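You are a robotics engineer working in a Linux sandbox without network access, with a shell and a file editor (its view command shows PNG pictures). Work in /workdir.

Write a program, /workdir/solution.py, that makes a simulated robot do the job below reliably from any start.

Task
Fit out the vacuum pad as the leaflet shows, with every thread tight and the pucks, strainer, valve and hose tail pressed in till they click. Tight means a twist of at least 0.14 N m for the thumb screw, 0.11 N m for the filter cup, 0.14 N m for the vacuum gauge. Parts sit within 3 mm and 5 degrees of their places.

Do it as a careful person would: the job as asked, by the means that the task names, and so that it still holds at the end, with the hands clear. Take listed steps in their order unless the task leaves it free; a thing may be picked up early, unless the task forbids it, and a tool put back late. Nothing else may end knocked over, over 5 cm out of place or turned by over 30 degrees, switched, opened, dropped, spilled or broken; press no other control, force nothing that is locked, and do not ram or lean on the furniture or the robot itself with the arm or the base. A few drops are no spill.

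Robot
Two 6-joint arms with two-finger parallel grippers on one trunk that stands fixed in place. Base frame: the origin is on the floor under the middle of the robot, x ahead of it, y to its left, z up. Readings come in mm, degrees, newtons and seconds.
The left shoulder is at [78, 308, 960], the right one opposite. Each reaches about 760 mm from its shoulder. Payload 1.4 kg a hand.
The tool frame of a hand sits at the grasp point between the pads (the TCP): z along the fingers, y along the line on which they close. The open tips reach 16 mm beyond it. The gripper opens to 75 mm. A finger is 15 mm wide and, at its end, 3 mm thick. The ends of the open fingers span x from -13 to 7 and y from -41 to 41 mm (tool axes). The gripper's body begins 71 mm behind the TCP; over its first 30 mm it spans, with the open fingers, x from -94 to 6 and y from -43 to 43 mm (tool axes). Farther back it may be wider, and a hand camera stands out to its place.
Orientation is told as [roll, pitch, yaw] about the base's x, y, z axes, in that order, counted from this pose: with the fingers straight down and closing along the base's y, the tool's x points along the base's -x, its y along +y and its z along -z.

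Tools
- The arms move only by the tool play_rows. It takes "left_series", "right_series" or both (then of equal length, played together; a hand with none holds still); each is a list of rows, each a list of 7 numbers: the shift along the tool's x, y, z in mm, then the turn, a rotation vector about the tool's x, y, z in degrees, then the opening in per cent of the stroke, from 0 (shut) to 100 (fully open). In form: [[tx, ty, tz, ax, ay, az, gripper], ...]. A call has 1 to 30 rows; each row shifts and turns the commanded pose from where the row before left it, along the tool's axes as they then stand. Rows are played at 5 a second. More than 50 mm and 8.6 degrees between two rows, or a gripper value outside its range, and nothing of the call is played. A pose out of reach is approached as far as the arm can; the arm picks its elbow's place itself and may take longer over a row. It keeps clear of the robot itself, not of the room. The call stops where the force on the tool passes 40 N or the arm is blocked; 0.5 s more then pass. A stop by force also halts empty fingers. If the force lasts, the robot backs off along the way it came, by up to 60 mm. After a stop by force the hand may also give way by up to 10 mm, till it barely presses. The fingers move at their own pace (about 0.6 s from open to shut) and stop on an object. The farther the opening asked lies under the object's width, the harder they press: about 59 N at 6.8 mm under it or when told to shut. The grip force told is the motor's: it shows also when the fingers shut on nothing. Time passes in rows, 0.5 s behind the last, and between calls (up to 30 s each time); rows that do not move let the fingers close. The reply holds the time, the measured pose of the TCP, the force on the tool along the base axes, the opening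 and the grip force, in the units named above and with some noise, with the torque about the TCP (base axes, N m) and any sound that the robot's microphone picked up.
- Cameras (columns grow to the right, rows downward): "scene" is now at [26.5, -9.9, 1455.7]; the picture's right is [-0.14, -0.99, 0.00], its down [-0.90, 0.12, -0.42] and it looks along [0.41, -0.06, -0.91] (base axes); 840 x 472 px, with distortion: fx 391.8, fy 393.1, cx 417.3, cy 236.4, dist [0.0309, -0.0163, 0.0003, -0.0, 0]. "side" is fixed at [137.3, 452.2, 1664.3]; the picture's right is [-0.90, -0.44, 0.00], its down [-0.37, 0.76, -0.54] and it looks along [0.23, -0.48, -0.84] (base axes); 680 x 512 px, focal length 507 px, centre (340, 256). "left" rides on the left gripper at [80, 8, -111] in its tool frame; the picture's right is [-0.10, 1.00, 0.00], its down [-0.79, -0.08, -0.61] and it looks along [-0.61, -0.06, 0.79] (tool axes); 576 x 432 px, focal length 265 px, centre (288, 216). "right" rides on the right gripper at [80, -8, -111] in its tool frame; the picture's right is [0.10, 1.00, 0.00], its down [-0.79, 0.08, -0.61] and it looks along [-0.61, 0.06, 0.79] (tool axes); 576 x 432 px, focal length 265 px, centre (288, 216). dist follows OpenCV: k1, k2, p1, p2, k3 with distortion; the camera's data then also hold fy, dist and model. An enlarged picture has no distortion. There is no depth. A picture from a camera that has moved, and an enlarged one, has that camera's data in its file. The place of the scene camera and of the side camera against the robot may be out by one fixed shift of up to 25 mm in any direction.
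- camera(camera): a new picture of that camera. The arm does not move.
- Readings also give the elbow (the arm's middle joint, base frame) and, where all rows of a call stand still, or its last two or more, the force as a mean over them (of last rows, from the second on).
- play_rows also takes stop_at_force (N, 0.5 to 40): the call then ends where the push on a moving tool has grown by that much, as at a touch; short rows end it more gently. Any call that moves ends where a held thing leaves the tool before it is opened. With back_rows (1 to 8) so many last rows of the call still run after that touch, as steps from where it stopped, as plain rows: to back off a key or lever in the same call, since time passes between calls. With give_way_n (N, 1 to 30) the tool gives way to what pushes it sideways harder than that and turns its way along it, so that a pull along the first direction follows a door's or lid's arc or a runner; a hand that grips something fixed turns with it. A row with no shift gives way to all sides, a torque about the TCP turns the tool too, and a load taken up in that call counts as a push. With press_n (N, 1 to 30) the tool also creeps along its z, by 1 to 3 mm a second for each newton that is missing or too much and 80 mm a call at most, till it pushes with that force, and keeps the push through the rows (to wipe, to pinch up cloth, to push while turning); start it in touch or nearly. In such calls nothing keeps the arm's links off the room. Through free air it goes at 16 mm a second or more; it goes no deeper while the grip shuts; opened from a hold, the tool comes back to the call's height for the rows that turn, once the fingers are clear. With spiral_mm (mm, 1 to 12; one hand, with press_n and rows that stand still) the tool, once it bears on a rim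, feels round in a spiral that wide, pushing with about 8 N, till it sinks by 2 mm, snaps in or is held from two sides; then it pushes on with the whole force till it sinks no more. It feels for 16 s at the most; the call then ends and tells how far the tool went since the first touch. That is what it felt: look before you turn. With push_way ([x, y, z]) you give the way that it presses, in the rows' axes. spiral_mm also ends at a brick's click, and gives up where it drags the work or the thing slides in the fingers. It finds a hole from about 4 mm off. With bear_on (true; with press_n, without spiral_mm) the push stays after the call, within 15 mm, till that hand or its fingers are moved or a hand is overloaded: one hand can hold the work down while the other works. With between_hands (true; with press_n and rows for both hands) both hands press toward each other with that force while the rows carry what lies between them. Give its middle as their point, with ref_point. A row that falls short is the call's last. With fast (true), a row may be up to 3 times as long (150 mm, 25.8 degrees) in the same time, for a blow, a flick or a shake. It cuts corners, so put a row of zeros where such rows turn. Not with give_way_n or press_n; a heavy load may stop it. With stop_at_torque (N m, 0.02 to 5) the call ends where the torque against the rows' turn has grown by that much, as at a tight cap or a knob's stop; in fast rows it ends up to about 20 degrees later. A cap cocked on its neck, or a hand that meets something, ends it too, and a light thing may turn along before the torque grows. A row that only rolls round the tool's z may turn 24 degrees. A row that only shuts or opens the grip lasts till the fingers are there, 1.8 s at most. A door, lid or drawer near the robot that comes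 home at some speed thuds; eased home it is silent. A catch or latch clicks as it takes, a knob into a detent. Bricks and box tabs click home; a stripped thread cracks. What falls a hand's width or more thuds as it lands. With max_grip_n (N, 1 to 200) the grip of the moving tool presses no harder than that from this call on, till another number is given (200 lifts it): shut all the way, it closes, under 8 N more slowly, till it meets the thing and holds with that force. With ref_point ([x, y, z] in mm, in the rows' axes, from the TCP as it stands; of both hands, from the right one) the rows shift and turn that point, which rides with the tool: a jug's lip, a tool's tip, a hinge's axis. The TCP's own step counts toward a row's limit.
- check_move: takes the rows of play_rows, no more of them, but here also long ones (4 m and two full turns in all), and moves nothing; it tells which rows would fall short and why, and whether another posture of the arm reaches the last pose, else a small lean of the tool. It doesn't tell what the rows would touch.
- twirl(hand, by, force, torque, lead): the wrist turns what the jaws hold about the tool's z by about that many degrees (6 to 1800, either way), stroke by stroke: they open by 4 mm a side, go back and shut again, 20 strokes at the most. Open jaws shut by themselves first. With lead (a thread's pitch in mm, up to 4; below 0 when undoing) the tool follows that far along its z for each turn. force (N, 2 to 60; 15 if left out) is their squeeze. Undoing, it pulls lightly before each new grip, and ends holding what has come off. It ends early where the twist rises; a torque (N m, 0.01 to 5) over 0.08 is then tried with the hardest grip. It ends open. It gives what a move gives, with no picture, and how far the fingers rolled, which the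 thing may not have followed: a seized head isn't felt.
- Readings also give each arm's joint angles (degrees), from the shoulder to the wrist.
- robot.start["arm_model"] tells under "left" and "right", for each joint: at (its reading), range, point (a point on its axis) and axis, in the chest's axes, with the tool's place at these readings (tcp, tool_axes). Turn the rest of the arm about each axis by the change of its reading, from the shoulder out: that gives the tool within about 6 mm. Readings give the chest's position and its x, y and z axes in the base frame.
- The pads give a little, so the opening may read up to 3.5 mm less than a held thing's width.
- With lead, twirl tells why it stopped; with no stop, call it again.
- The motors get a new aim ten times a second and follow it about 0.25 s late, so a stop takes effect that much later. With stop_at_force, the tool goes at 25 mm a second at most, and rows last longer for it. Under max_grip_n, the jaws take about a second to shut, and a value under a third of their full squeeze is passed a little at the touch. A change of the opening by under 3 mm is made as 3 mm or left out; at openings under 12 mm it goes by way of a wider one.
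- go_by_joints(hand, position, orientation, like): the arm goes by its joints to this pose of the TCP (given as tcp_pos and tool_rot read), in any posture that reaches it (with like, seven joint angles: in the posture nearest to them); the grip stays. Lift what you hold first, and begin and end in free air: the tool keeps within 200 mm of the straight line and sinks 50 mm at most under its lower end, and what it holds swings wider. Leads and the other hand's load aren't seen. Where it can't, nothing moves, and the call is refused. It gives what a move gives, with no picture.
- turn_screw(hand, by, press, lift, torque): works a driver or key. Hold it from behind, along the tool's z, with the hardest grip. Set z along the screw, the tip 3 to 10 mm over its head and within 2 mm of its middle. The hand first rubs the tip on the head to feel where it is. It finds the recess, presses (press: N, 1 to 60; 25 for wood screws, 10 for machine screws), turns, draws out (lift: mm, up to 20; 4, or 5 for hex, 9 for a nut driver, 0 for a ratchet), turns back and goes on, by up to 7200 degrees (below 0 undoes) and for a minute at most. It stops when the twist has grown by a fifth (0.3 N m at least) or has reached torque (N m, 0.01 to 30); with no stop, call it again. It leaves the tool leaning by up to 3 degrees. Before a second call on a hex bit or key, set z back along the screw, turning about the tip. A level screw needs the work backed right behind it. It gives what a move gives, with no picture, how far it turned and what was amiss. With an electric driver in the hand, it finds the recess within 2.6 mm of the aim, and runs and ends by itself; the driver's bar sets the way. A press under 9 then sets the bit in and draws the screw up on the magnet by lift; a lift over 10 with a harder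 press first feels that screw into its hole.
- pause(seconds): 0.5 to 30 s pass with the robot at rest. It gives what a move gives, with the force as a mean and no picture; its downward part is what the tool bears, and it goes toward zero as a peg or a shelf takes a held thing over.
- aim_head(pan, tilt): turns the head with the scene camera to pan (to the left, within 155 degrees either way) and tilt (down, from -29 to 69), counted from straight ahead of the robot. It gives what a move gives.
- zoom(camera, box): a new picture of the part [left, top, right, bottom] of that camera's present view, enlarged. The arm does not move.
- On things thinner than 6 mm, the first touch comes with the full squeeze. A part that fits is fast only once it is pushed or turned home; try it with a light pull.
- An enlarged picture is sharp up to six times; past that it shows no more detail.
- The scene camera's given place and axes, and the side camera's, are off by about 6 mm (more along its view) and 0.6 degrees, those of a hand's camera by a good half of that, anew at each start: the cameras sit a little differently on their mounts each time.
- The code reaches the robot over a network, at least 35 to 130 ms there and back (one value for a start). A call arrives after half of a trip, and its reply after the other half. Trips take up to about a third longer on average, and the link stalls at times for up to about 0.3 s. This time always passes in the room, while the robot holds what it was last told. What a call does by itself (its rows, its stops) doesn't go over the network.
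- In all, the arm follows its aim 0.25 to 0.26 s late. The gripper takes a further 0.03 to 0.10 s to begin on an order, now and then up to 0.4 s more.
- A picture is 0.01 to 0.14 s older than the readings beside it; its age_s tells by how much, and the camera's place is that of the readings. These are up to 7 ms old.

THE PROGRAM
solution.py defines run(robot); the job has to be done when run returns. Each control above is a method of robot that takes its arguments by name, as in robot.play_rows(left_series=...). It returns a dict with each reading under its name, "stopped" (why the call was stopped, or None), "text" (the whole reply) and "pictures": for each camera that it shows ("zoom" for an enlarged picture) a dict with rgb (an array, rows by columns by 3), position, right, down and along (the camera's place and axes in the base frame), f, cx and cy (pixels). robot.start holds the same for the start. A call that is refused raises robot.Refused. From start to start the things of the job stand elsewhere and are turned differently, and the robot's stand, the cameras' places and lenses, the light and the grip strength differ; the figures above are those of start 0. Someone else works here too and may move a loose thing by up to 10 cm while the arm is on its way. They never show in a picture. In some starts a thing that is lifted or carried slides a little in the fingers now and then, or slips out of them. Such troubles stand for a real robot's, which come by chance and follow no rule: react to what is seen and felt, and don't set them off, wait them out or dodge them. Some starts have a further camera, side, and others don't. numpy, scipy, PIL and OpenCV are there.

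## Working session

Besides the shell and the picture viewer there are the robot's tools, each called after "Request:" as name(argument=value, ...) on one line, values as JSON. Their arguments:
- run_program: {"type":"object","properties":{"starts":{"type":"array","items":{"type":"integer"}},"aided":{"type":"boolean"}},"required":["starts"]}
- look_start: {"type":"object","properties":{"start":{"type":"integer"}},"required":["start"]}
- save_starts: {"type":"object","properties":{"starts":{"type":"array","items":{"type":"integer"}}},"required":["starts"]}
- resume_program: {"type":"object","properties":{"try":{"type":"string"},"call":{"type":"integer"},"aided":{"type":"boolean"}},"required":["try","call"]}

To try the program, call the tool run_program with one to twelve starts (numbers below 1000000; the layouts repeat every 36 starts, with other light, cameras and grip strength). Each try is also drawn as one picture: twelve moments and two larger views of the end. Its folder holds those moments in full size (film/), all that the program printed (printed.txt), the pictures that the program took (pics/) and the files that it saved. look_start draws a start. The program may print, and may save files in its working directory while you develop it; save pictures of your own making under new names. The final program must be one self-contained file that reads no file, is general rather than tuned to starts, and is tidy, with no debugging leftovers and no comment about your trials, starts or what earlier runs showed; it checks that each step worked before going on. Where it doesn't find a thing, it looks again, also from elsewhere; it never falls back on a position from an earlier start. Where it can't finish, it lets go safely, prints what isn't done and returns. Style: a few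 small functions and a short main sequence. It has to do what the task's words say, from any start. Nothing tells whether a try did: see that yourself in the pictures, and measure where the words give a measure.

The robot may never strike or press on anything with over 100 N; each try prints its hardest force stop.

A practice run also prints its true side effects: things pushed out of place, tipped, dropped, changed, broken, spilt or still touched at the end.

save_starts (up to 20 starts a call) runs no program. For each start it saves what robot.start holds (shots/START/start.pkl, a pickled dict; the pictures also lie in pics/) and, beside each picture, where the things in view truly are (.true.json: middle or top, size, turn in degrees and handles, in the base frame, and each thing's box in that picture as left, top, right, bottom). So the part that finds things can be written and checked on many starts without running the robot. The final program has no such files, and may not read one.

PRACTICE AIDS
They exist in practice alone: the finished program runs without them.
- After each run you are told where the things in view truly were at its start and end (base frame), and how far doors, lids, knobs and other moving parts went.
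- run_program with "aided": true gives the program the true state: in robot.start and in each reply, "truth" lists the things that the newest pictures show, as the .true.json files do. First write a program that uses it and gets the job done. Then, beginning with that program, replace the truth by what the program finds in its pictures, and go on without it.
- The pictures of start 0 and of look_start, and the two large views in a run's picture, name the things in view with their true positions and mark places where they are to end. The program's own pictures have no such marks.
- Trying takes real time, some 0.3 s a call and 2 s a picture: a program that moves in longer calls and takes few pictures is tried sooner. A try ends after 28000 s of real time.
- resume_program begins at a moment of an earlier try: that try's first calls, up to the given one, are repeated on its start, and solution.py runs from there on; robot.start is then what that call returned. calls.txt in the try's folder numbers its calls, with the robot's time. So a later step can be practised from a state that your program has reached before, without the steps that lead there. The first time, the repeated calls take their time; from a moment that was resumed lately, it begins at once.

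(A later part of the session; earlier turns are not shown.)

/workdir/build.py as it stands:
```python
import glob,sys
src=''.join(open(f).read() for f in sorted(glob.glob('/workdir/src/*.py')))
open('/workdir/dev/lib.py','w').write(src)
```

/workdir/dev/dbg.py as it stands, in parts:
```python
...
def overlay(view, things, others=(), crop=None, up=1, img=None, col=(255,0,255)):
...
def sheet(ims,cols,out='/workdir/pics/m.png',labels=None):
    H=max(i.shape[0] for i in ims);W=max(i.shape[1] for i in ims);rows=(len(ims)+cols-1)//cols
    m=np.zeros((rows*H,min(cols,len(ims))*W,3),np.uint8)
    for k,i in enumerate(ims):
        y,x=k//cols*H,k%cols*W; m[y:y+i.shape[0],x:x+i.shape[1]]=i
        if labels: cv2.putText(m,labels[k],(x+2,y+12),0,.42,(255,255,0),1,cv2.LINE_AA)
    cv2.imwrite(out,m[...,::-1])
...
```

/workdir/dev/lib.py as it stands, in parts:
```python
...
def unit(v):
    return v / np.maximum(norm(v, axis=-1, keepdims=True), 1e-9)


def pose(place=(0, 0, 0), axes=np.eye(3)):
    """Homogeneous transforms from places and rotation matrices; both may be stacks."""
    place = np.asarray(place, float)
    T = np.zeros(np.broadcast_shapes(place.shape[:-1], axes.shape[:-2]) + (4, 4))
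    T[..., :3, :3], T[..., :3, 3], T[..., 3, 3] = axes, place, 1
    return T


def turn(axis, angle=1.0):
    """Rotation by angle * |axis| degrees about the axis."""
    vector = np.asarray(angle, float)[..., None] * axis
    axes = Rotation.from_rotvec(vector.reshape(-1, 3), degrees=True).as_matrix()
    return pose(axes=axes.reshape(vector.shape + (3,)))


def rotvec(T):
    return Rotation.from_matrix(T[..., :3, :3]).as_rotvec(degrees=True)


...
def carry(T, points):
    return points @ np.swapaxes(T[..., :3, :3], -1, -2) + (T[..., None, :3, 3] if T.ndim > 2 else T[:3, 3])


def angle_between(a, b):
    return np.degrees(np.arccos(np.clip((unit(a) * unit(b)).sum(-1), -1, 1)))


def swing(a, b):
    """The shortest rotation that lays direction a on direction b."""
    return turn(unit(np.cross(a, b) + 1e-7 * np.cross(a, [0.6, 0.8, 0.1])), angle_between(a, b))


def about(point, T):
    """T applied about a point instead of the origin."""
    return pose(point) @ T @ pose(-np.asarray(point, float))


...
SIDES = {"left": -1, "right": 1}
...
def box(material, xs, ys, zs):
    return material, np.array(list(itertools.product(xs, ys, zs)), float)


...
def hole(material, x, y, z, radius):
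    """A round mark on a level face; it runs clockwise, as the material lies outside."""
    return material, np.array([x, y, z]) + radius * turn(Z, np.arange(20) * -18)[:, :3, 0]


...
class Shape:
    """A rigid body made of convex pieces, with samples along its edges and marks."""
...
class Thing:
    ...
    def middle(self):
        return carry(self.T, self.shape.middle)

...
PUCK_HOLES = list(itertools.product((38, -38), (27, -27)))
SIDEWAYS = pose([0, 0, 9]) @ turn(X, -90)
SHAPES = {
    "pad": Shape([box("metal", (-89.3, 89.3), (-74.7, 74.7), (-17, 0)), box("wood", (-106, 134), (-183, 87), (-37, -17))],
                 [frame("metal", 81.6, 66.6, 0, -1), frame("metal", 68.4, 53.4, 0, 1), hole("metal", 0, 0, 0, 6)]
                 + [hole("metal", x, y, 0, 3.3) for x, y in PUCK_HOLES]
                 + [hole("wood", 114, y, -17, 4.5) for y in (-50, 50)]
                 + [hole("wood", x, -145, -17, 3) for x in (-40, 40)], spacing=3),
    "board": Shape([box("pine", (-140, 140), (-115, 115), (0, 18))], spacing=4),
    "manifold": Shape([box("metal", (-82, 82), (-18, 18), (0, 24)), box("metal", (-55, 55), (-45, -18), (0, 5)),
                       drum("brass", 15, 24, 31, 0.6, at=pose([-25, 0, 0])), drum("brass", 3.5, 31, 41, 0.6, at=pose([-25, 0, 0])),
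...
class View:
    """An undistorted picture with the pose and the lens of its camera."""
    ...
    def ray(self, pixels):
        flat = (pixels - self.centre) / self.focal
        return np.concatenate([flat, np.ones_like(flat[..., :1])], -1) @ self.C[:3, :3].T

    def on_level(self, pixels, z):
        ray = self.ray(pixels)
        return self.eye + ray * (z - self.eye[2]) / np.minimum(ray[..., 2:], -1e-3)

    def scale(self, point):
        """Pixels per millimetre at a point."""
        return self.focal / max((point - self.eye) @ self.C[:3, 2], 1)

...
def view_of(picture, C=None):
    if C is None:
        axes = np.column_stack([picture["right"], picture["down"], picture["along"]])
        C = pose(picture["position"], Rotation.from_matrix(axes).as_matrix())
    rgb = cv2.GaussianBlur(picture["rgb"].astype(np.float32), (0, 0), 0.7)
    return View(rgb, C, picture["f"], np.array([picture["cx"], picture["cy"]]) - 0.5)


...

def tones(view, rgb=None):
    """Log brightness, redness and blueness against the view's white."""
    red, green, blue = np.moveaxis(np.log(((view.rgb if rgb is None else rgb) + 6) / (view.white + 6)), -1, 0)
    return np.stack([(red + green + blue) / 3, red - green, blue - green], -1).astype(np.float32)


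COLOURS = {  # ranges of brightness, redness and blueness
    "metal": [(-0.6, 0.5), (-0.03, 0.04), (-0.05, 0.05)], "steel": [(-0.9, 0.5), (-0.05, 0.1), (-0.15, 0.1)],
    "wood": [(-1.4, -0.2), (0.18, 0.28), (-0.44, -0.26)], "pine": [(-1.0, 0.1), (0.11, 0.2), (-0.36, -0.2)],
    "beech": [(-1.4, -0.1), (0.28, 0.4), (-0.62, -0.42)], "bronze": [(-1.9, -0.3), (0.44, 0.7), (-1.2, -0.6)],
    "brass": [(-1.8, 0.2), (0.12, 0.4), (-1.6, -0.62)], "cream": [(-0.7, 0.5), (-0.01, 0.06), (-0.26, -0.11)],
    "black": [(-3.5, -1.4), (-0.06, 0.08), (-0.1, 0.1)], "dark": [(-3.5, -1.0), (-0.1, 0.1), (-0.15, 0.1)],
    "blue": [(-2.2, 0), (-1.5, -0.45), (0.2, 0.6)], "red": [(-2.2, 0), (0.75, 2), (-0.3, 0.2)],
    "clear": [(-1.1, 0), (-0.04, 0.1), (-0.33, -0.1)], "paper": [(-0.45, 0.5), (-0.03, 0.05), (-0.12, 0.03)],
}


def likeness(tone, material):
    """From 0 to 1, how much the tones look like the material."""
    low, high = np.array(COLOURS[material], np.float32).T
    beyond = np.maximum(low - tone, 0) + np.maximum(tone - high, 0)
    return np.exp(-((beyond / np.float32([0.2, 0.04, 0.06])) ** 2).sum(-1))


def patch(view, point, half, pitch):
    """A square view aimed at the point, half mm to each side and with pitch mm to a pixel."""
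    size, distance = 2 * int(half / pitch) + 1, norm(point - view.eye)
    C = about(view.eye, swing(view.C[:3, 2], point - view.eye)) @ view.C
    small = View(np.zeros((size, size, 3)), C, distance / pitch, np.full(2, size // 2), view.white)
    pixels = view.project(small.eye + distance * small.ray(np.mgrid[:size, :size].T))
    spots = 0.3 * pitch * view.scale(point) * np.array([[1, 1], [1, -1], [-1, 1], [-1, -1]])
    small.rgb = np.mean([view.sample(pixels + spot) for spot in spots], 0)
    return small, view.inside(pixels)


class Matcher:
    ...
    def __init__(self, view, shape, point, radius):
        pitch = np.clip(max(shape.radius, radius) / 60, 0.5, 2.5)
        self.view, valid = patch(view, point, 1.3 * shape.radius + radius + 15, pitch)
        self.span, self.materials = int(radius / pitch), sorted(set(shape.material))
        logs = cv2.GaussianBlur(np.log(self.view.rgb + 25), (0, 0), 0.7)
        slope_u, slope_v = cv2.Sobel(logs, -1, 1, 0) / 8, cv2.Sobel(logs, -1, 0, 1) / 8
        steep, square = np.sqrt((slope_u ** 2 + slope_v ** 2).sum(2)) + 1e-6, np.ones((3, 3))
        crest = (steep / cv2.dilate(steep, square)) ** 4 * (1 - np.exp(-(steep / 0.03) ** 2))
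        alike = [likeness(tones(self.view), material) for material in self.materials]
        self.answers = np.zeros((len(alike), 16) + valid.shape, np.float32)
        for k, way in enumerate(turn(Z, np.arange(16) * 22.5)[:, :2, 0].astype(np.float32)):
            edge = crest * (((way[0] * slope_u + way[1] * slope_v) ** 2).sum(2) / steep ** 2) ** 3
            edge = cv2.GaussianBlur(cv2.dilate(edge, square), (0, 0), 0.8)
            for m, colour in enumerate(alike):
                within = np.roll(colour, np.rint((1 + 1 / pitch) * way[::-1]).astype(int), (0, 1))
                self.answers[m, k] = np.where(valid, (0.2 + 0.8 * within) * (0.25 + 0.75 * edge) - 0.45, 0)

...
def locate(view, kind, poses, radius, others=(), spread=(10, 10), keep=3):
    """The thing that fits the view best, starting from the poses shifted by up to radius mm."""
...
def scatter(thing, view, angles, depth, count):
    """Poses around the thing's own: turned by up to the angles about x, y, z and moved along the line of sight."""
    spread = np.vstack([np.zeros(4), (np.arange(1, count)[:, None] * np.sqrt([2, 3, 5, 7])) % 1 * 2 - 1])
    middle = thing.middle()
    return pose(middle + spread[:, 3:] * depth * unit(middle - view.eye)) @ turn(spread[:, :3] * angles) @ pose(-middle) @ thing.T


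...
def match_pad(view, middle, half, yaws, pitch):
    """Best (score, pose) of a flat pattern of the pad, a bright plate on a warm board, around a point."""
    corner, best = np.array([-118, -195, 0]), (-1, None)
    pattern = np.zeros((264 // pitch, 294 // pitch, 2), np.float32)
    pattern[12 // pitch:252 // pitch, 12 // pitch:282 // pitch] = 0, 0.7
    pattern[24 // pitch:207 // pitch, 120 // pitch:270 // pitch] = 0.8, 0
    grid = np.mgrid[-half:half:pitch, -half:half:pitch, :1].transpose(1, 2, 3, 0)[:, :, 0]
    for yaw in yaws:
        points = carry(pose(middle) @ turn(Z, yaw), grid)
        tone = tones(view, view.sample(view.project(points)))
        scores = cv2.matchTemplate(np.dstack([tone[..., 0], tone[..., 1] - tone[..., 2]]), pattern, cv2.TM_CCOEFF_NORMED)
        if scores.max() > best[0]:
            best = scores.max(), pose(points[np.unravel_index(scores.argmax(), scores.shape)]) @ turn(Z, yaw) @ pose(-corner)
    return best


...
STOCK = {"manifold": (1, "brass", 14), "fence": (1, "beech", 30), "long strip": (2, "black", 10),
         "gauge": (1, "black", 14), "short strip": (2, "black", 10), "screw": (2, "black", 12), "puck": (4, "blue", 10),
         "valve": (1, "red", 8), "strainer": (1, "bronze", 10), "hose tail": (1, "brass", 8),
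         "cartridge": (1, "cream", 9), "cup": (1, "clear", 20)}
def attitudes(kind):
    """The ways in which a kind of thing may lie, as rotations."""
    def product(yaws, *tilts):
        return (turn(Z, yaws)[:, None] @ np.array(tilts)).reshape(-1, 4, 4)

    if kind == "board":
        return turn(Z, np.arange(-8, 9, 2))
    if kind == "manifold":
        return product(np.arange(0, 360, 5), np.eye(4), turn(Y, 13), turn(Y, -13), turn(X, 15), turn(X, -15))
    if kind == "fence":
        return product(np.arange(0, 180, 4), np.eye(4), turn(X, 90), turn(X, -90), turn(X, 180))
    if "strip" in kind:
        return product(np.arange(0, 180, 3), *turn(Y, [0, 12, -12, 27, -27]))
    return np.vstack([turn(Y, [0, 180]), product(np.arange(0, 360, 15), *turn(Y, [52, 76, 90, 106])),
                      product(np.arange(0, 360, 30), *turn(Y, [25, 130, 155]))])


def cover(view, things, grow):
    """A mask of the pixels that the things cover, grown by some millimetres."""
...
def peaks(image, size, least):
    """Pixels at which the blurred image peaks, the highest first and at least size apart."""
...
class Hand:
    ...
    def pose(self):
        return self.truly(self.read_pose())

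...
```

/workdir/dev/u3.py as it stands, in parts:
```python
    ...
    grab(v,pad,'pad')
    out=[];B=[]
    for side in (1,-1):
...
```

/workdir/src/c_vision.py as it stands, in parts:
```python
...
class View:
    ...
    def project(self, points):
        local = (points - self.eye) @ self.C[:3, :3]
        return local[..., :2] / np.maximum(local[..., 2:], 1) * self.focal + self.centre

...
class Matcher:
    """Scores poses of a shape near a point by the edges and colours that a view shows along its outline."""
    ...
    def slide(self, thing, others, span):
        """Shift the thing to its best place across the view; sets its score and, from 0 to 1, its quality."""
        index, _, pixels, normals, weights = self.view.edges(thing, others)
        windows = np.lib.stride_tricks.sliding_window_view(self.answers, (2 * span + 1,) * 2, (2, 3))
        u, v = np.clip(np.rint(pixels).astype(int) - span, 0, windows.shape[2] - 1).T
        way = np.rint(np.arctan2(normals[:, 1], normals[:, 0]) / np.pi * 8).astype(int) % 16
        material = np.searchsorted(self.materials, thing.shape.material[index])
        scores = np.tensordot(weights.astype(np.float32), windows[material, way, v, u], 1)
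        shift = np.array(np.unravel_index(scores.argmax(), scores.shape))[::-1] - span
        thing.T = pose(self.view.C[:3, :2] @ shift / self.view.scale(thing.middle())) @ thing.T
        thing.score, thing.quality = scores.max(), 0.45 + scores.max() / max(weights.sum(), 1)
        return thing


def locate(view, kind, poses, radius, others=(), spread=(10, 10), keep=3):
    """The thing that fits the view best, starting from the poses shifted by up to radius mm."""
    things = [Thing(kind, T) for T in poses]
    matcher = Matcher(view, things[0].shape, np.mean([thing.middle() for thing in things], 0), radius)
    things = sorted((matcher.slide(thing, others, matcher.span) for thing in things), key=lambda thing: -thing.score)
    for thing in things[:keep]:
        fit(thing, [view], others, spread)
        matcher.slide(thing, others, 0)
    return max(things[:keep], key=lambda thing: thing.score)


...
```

View /workdir/pics/m.png

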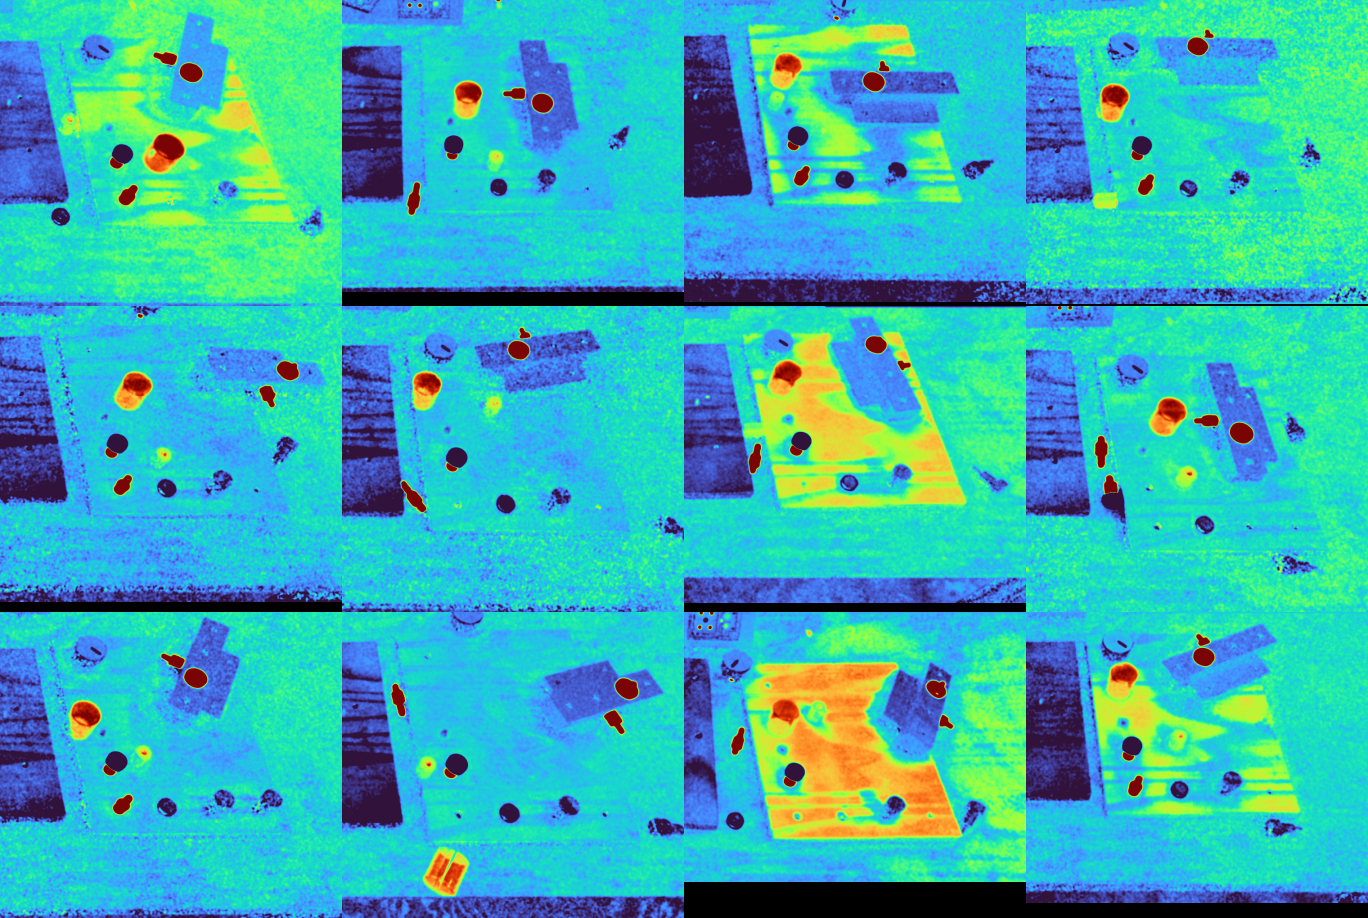

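```bash
cd /workdir && python3 - <<'E'
s=open('src/c_vision.py').read()
a=s.index('def tones'); b=s.index('def patch')
s=s[:a]+'''def tones(view, rgb=None):
    """Log brightness, warmth and greenness against the view's white; woods have next to no greenness."""
    logs = np.log(((view.rgb if rgb is None else rgb) + 6) / (view.white + 6)).astype(np.float32)
    return logs @ np.float32([[1 / 3, 1, -1], [1 / 3, 0, 1.62], [1 / 3, -1, -0.62]])


COLOURS = {  # ranges of brightness, warmth and greenness
    "metal": [(-0.6, 0.5), (-0.06, 0.08), (-0.04, 0.04)], "steel": [(-0.9, 0.5), (-0.1, 0.25), (-0.05, 0.06)],
    "wood": [(-1.4, -0.2), (0.45, 0.72), (-0.08, 0.05)], "pine": [(-1.0, 0.1), (0.3, 0.5), (-0.01, 0.14)],
    "beech": [(-1.4, -0.1), (0.74, 1.05), (-0.08, 0.08)], "bronze": [(-1.9, -0.3), (1.08, 2), (-0.15, 0.1)],
    "brass": [(-1.8, 0.2), (0.6, 2), (0.2, 0.9)], "cream": [(-0.5, 0.5), (0.1, 0.26), (0.06, 0.14)],
    "black": [(-3.5, -1.3), (-0.15, 0.4), (-0.08, 0.08)], "dark": [(-3.5, -1.0), (-0.2, 0.3), (-0.1, 0.1)],
    "blue": [(-2.2, 0), (-2.5, -0.65), (0.1, 1.2)], "red": [(-2.2, 0), (0.5, 2.5), (-2.5, -0.5)],
    "clear": [(-1.2, -0.25), (0, 0.5), (0.1, 0.22)], "paper": [(-0.45, 0.5), (-0.05, 0.15), (-0.04, 0.06)],
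}


def likeness(tone, material):
    """From 0 to 1, how much the tones look like the material."""
    low, high = np.array(COLOURS[material], np.float32).T
    return np.exp(-(tone - tone.clip(low, high)) ** 2 @ np.float32([0.2, 0.06, 0.02]) ** -2) if False else np.exp(-((tone - tone.clip(low, high)) / np.float32([0.2, 0.06, 0.02])) ** 2 @ np.ones(3, np.float32))


'''+s[b:]
s=s.replace('''np.exp(-(tone - tone.clip(low, high)) ** 2 @ np.float32([0.2, 0.06, 0.02]) ** -2) if False else np.exp(-((tone - tone.clip(low, high)) / np.float32([0.2, 0.06, 0.02])) ** 2 @ np.ones(3, np.float32))''','''np.exp(-(tone - tone.clip(low, high)) ** 2 @ np.float32([0.2, 0.06, 0.02]) ** -2)''')
open('src/c_vision.py','w').write(s)
s=open('src/d_survey.py').read()
s=s.replace('np.dstack([tone[..., 0], tone[..., 1] - tone[..., 2]])','tone[..., :2].copy()')
open('src/d_survey.py','w').write(s)
E
python3 build.py
cat > dev/u6.py <<'E'
import sys,pickle,time; sys.path.insert(0,'/workdir/dev')
from lib import *
from dbg import *
np.set_printoptions(precision=1,suppress=True,linewidth=200)
def tri(vs,us):
    A=np.zeros((3,3));b=np.zeros(3)
    for v,u in zip(vs,us):
        d=unit(v.ray(np.array(u,float)));M=np.eye(3)-np.outer(d,d);A+=M;b+=M@v.eye
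    return np.linalg.solve(A,b)
st=pickle.load(open('shots/0/start.pkl','rb')); a=view_of(st['pictures']['scene']); b=view_of(st['pictures']['side'])
print('platform',tri([a,b],[(688,286),(513.6,139.6)]))
st=pickle.load(open('shots/1/start.pkl','rb')); a=view_of(st['pictures']['scene']); b=view_of(st['pictures']['side'])
k=680/560
bl=b.on_level(np.array([(919-560)*k,(589-421)*k]),740); br=b.on_level(np.array([(909-560)*k,(715-421)*k]),740); print(bl,br,norm(bl-br))
print('top right',tri([a,b],[(410*1.5,14*1.5),((1017-560)*k,(641-421)*k)]))
print('foot',b.on_level(np.array([(1002-560)*k,(729-421)*k]),740))
for s in range(12):
    st,log=pickle.load(open(f'runs/008_start{s}/log.pkl','rb'))
    v,T,truth=pickle.load(open(f'dev/sv{s}.pkl','rb'))
    L=about(v.eye,swing(T[:3,2],Z)); v=View(v.rgb,L@v.C,v.focal,v.centre,v.white); pad=Thing('pad',L@T); z0=pad.T[2,3]-37
    pine=likeness(tones(v),'pine')*~cover(v,[pad],5); out=[]
    for u,_ in zip(peaks(pine,200*v.scale(pad.middle()),.3),range(2)):
        P=v.on_level(u,z0+18)-18*Z
        b=locate(v,'board',pose(P)@attitudes('board'),90,[pad],(10,10,.3,.05,.05,3)); b=locate(v,'board',[b.T],6,[pad],(10,10,.3,.05,.05,3))
        t=tones(v)[...,0]; d=cv2.GaussianBlur(t,(0,0),12)-cv2.GaussianBlur(t,(0,0),2.5)
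        H=[carry(inv(b.T),v.on_level(u.astype(float),z0+18))[:2] for u in np.argwhere((d==cv2.dilate(d,np.ones((21,21))))&(d>.75))[:,::-1]]
        out.append((b.T[:3,3]-pad.middle(),round(b.quality,2).item(),[h.round().astype(int).tolist() for h in H if abs(h[0])<130 and abs(h[1])<105 and (h[0]<-100 or abs(h[1])>75)]))
    print(s,*out)
E
OMP_NUM_THREADS=1 python3 dev/u6.py | sed 's/array//g'
```

```text
platform [ 151.2 -462.7  850.9]
[695.6 334.3 740. ] [687.1 -99.5 740. ] 433.89965516237527
top right [ 838.1 -107.1 1004.1]
foot [ 881.5 -103.7  740. ]
0 (([ -19.7, -274.6,   -2.3]), 0.52, [[46, -80], [-103, -34], [-105, -92], [-103, 19]]) (([-13.9, 270.9,   0.4]), 0.61, [[-42, 99], [-104, 79], [-105, -21]])
1 (([  -8.1, -276.8,    0.4]), 0.57, [[108, 77], [85, -81], [5, -82], [-3, 76], [-100, -90], [-102, 74], [-102, -33]]) (([-13. , 272.6,   0.9]), 0.53, [[-35, 104]])
2 (([  9.3, 279.2, -15.8]), 0.79, [[81, -92], [-19, -92], [-56, -94], [-109, 74], [-110, 24], [-109, -26]]) (([  -4.4, -277.9,    2.2]), 0.56, [[110, 79], [53, -99], [24, 86], [-1, 77], [-96, -91]])
3 (([  -8.8, -280.2,    1.5]), 0.51, [[128, -88], [125, 90], [76, -94], [-2, 80], [-101, -86], [-102, -28]]) (([ -9.4, 278.3,  -5.9]), 0.63, [[81, 88], [-102, 76], [-102, 26], [-103, -74]])
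4 (([  -2.4, -277.8,  -14.5]), 0.67, [[101, 77], [69, -100], [-10, 78], [-109, -88], [-110, -30]]) (([ -8.6, 276.5,  -4.4]), 0.64, [[-39, 94], [-101, 78], [-102, 28], [-102, -22]])
5 (([ -10.1, -276.7,   -3.4]), 0.56, [[130, -89], [85, -105], [-106, 76], [-106, -31], [-105, -89]]) (([ -2.4, 276.6,   0.3]), 0.64, [[-41, 99], [-104, 78], [-104, 28], [-103, -22]])
6 (([ -1.5, 273.1,  -6.3]), 0.67, [[-100, 75], [-100, -75]]) (([  -9.1, -276.7,    6.2]), 0.51, [[75, -84], [30, -89], [3, 76], [-99, -88], [-97, 78]])
7 (([-35.3, 270.6,  -7.3]), 0.71, [[-106, 75], [-107, 26]]) (([ -38.9, -280.4,    6.1]), 0.51, [[79, -91], [-2, -89], [-105, -36], [-106, -91], [-103, 74]])
8 (([  -4. , -275. ,   -3.9]), 0.57, [[120, -97], [35, -82], [-106, -32], [-106, -87]]) (([ -7.1, 275. ,   2.7]), 0.55, [[-73, 95], [-105, 80], [-105, 29], [-105, -20], [-106, -70]])
9 (([  -1.9, -278.6,   -8.7]), 0.55, [[97, 82], [64, -79], [31, -83], [-13, 78], [-52, 101], [-106, -91], [-112, 75], [-110, -33]]) (([ -3.3, 278.8,  -6.6]), 0.64, [[-45, 97], [-106, 76], [-106, 26], [-107, -25]])
10 (([ -29.8, -286.5,   -9. ]), 0.59, [[107, 76], [28, -86], [-3, 77], [-103, -89], [-103, -30], [-104, 77], [-105, 22]]) (([265.8, 339.3, -13.3]), 0.48, [[-37, 89]])
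11 (([ -17.2, -265.3,    1.7]), 0.57, [[130, -93], [-2, 78], [-99, -90], [-101, -32]]) (([-14.7, 285.7,   1.2]), 0.63, [[-33, 103], [-97, 82]])
```

```bash
cd /workdir && python3 - <<'E'
s=open('src/c_vision.py').read()
s=s.replace('''        shift = np.array(np.unravel_index(scores.argmax(), scores.shape))[::-1] - span
        thing.T = pose(self.view.C[:3, :2] @ shift / self.view.scale(thing.middle())) @ thing.T
''','''        middle, eye = thing.middle(), self.view.eye
        ray = self.view.ray(self.view.project(middle) + np.unravel_index(scores.argmax(), scores.shape)[::-1] - span)
        steep = unit(ray)[2] < -0.5
        thing.T = pose(eye + ray * ((middle - eye)[2] / ray[2] if steep else norm(middle - eye) / norm(ray)) - middle) @ thing.T
''')
s=s.replace('''    things = [Thing(kind, T) for T in poses]
    matcher = Matcher(view, things[0].shape, np.mean([thing.middle() for thing in things], 0), radius)
    things = sorted((matcher.slide(thing, others, matcher.span) for thing in things), key=lambda thing: -thing.score)
''','''    things = [Thing(kind, T) for T in poses]
    matcher = Matcher(view, things[0].shape, np.mean([thing.middle() for thing in things], 0), radius)
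    for span in matcher.span, matcher.span // 4:
        things = sorted((matcher.slide(thing, others, span) for thing in things), key=lambda thing: -thing.score)[:4 * keep]
''')
open('src/c_vision.py','w').write(s)
E
python3 build.py
python3 - <<'E'
s=open('/workdir/dev/u6.py').read()
a=s.index("st=pickle.load(open('shots/0"); b=s.index('for s in range(12)')
s=s[:a]+'ims=[]\n'+s[b:]
s=s.replace("out=[]","out=[];B=[]").replace("        t=tones(v)","        B.append(b);t=tones(v)")
s+='''    if s in (1,10,11): ims.append(overlay(v,B,up=.7)[50:480,100:1400])
sheet(ims,1)
'''
open('/workdir/dev/u6.py','w').write(s)
E
OMP_NUM_THREADS=1 python3 dev/u6.py | sed 's/array//g'
```

```text
0 (([ -11.1, -288.5,  -18.5]), 0.68, [[114, -96], [-12, 83], [-110, -24], [-110, -82], [-112, 29]]) (([ -7.8, 275.8, -18.4]), 0.85, [[-48, 94], [-110, 74], [-111, -26]])
1 (([   2. , -280.7,  -19.3]), 0.86, [[99, 79], [74, -78], [-6, -78], [-12, 81], [-111, -85], [-112, 79], [-113, -27]]) (([ -0.5, 282. , -18.6]), 0.75, [[-50, 94], [-111, 21], [-111, -29], [-110, -79]])
2 (([ 10.7, 279.7, -19.2]), 0.8, [[80, -92], [-20, -92], [-57, -94], [-110, 74], [-111, 24], [-111, -26]]) (([   8.8, -284. ,  -18.6]), 0.72, [[97, 84], [40, -93], [11, 92], [-15, 83], [-8, -102], [-111, -28], [-109, -86]])
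3 (([   0.6, -283.5,  -18.5]), 0.68, [[118, -84], [116, 93], [67, -91], [-12, 83], [-111, -83], [-111, -24]]) (([ -0.8, 280.7, -19. ]), 0.71, [[72, 86], [-111, 74], [-111, 24], [-111, -76]])
4 (([  -0.8, -280.5,  -18.3]), 0.67, [[99, 79], [90, -103], [68, -97], [-12, 80], [-111, -85], [-111, -27]]) (([  0.3, 280.5, -18.6]), 0.77, [[-48, 90], [-110, 73], [-110, 24], [-110, -27]])
5 (([  -4.8, -285.2,  -18.4]), 0.64, [[124, -81], [80, -96], [-111, 85], [-111, -23], [-111, -80]]) (([  6. , 280.5, -18.3]), 0.85, [[-49, 95], [-112, 74], [-112, 24], [-112, -26]])
6 (([  9.5, 274.1, -18.8]), 0.83, [[-111, 74], [-111, -76]]) (([   4.1, -283.3,  -18.6]), 0.7, [[63, -76], [18, -81], [-12, 83], [-111, -82], [-111, -24], [-112, 83]])
7 (([-27.4, 271.9, -18.8]), 0.81, [[-114, 74], [-115, 24]]) (([ -31.7, -293. ,  -18.8]), 0.75, [[74, -77], [-7, -76], [-12, 84], [-62, 84], [-111, -26], [-111, -82], [-112, 84]])
8 (([   1. , -280.2,  -18.2]), 0.65, [[115, -92], [31, -77], [-11, 80], [-111, -27], [-111, -82]]) (([ -1.6, 280.6, -17.9]), 0.81, [[-79, 90], [-110, 74], [-110, 24], [-111, -26], [-111, -76]])
9 (([   2.3, -286.3,  -18.5]), 0.62, [[96, 86], [24, -77], [-15, 86], [-113, -79], [-114, 86], [-115, -22]]) (([  1.7, 281.9, -18.5]), 0.76, [[-51, 93], [-112, 71], [-112, 21], [-111, -30]])
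10 (([ -24.5, -296.2,  -18.5]), 0.61, [[102, 86], [23, -76], [-9, 87], [-108, -79], [-108, -21], [-109, 87], [-110, 32]]) (([270.4, 338.2, -18.5]), 0.48, [[-42, 91], [-42, 76]])
11 (([  -6.5, -268.3,  -18.8]), 0.7, [[117, -92], [-12, 81], [-111, -85], [-112, -27]]) (([ -2.1, 292.9, -18.9]), 0.83, [[-47, 95], [-111, 74], [-111, 24], [-111, -76]])
```

View /workdir/pics/m.png

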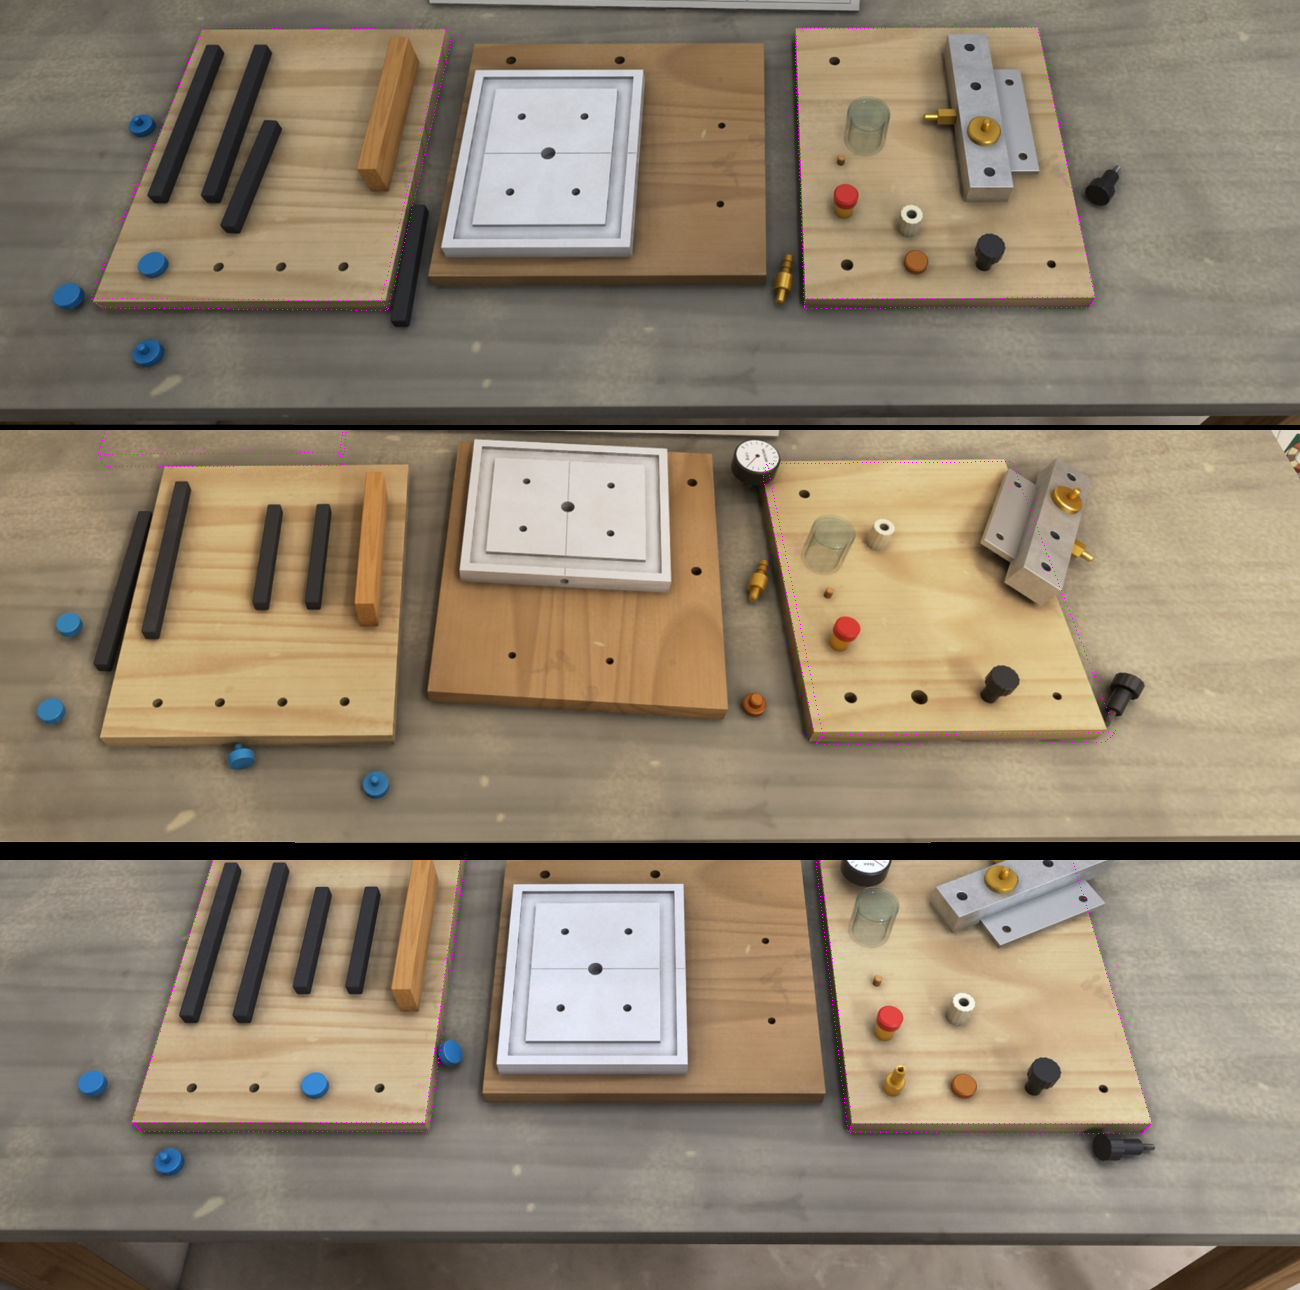

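```bash
cd /workdir && python3 - <<'E'
s=open('src/b_shapes.py').read()
s=s.replace('''    "board": Shape([box("pine", (-140, 140), (-115, 115), (0, 18))], spacing=4),
''','''    "left board": Shape([BOARD], [hole("pine", -110, y, 18, 3.6) for y in (75, 25, -25, -75)], spacing=4),
    "right board": Shape([BOARD], [hole("pine", -110, y, 18, r) for y, r in ((80, 4.6), (25, 6.2), (-30, 3.3), (-85, 3.3))]
                         + [hole("pine", 100, 80, 18, 4.6)], spacing=4),
    "leaflet": Shape([("paper", carry(turn(Y, 29), box("paper", (0, 2), (-217, 217), (0, 302))[1])),
                      box("paper", (15, 190), (-217, 217), (0, 3))], spacing=8),
''')
s=s.replace('SIDEWAYS =','BOARD = box("pine", (-140, 140), (-115, 115), (0, 18))\nSIDEWAYS =')
open('src/b_shapes.py','w').write(s)
s=open('src/c_vision.py').read()
s=s.replace('pitch = np.clip(max(shape.radius, radius) / 60, 0.5, 2.5)','pitch = max(shape.radius / 150, radius / 40, 0.5)')
s+='''def refine(view, thing, others=(), radius=6, angles=(2, 2, 2), depth=3, spread=(5, 5)):
    """A thing located again near its present pose."""
    return locate(view, thing.kind, scatter(thing, view, angles, depth, 16), radius, others, spread)


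'''
open('src/c_vision.py','w').write(s)
s=open('src/d_survey.py').read()
s=s.replace('''    if kind == "board":
        return turn(Z, np.arange(-8, 9, 2))
''','')
s+='''FLAT = (10, 10, 0.3, 0.05, 0.05, 3)  # how far a thing that stands flat on the table may be out


def find_fixture(view, kind, place, others):
    """A board or the leaflet near the place where it belongs."""
    poses = (pose(place + np.outer([-60, 0, 60], X))[:, None] @ turn(Z, np.arange(-6, 7, 2))).reshape(-1, 4, 4)
    rough = locate(view, kind, poses, 70, others, FLAT)
    return refine(view, rough, others, 10, (0, 0, 1.5), 0, FLAT)


def find_part(view, kind, known, free, level):
    """The best candidate for a part in the free region of the view; level gives the ground's height at a point."""
    _, material, size = STOCK[kind]
    rows, columns = (np.flatnonzero(free.any(k)) for k in (1, 0))
    clue = likeness(tones(view), material) * free
    shape, best = SHAPES[kind], None
    for pixel in itertools.islice(peaks(clue, size * view.scale(known[0].middle()), 0.15), 5):
        point = view.on_level(pixel, level(view.on_level(pixel, known[0].T[2, 3] - 15)) + 10)
        anchor = shape.middle if kind != "manifold" else np.array([-25, 0, 30])
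        radius = 12 if shape.radius < 40 or kind == "manifold" else 0.8 * shape.radius
        near = [thing for thing in known if norm(thing.middle() - point) < thing.shape.radius + shape.radius]
        thing = locate(view, kind, pose(point) @ attitudes(kind) @ pose(-anchor), radius, near[3:])
        best = thing if best is None or thing.score > best.score else best
        if best.quality > 0.8:
            break
    return best


'''
open('src/d_survey.py','w').write(s)
E
python3 build.py
cat > dev/u7.py <<'E'
import sys,pickle,time; sys.path.insert(0,'/workdir/dev')
from lib import *
from dbg import *
np.set_printoptions(precision=1,suppress=True,linewidth=200)
ims=[];lab=[]
for s in map(int,sys.argv[1:]):
    st,log=pickle.load(open(f'runs/008_start{s}/log.pkl','rb'))
    v,T,truth=pickle.load(open(f'dev/sv{s}.pkl','rb'))
    L=about(v.eye,swing(T[:3,2],Z)); v=View(v.rgb,L@v.C,v.focal,v.centre,v.white); pad=Thing('pad',L@T); z0=pad.T[2,3]-37
    t0=time.time(); m=pad.middle()*[1,1,0]+z0*Z
    B=[find_fixture(v,k+' board',m-285*SIDES[k]*Y,[pad]) for k in SIDES]
    o=view_of([r for n,k,r in log if n=='camera'][0]['pictures']['scene'],v.C); o.white=v.white
    mid=(B[0].T[:3,3]+B[1].T[:3,3])/2
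    lf=find_fixture(o,'leaflet',mid+165*X,[pad])
    print(s,[round(b.quality,2).item() for b in B+[lf]],B[0].T[:3,3]-B[1].T[:3,3],lf.T[:3,3]-mid,rotvec(lf.T),round(time.time()-t0,1))
    known=[pad]+B
    P=v.on_level(np.mgrid[:v.size[0],:v.size[1]].T,z0+10)
    free=(P[...,0]>185)&(abs(P[...,0]-mid[0])<260)&(abs(P[...,1]-mid[1])<540)&(P[...,0]>mid[0]-195)&~cover(v,[lf],8)
    level=lambda p:z0+(18 if any((abs(carry(inv(b.T),p)[:2])<[140,115]).all() for b in B) else 0)
    for kind,(n,_,_) in STOCK.items():
        for i in range(n):
            th=find_part(v,kind,known,free,level)
            if th is None: print('none',kind); ims.append(np.zeros((5,5,3),np.uint8)); lab.append('none'); continue
            known.append(th); free&=~cover(v,[th],3)
            ims.append(overlay(v,[th],crop=(th.middle(),th.shape.radius+4),up=100)); lab.append('%.2f %d %d'%(th.quality,angle_between(th.T[:3,2],Z),th.middle()[2]-z0))
    print(round(time.time()-t0,1))
sheet(ims,18,labels=lab)
E
OMP_NUM_THREADS=1 python3 dev/u7.py 0 1 2 3 4 5 6 7 8 9 10 11
```

```text
0 [0.83, 0.67, 0.64] [  3.2 561.1   0.2] [205.7  94.   -0. ] [0.  0.  2.4] 1.1
14.7
1 [0.75, 0.84, 0.74] [ -3.8 561.2   0.9] [193.3 -17.1  -0.1] [-0.  -0.  -1.8] 1.0
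15.2
2 [0.79, 0.68, 0.73] [  2.5 561.3  -0.6] [203.8  -6.2  -0.1] [-0.  -0.   0.6] 0.9
16.4
3 [0.71, 0.59, 0.74] [ -1.5 561.4  -0.3] [216.9 -49.2  -0.3] [-0.  -0.   5.2] 1.0
15.3
4 [0.76, 0.64, 0.72] [  1.3 561.   -0.6] [195.7  21.9  -0.1] [-0.  -0.  -3.2] 0.9
13.5
5 [0.79, 0.61, 0.73] [  9.  563.1   0.4] [211.3  33.8   0.3] [ 0.   0.  -1.2] 1.0
15.0
6 [0.83, 0.66, 0.71] [  5.6 554.7  -0.2] [201.3  57.6  -0.3] [ 0.  -0.  -1.2] 1.0
15.8
7 [0.72, 0.69, 0.69] [  0.2 561.6   0.4] [214.   10.5   0.2] [0.  0.  1.7] 0.9
13.5
8 [0.81, 0.6, 0.71] [ -2.6 560.9   0.2] [214.7  32.1  -0.2] [-0.  -0.  -1.8] 1.0
13.7
9 [0.71, 0.6, 0.71] [  0.2 561.3   0.1] [192.3  13.1   0.3] [0.  0.  1.3] 1.0
16.5
10 [0.82, 0.64, 0.69] [ -2.3 561.5  -0.9] [209.7  16.6  -0.2] [ 0. -0. -1.] 1.1
17.0
11 [0.82, 0.63, 0.74] [  4.4 561.3  -0. ] [218.4  40.7  -0.1] [-0.  -0.  -5.3] 0.9
13.6
```

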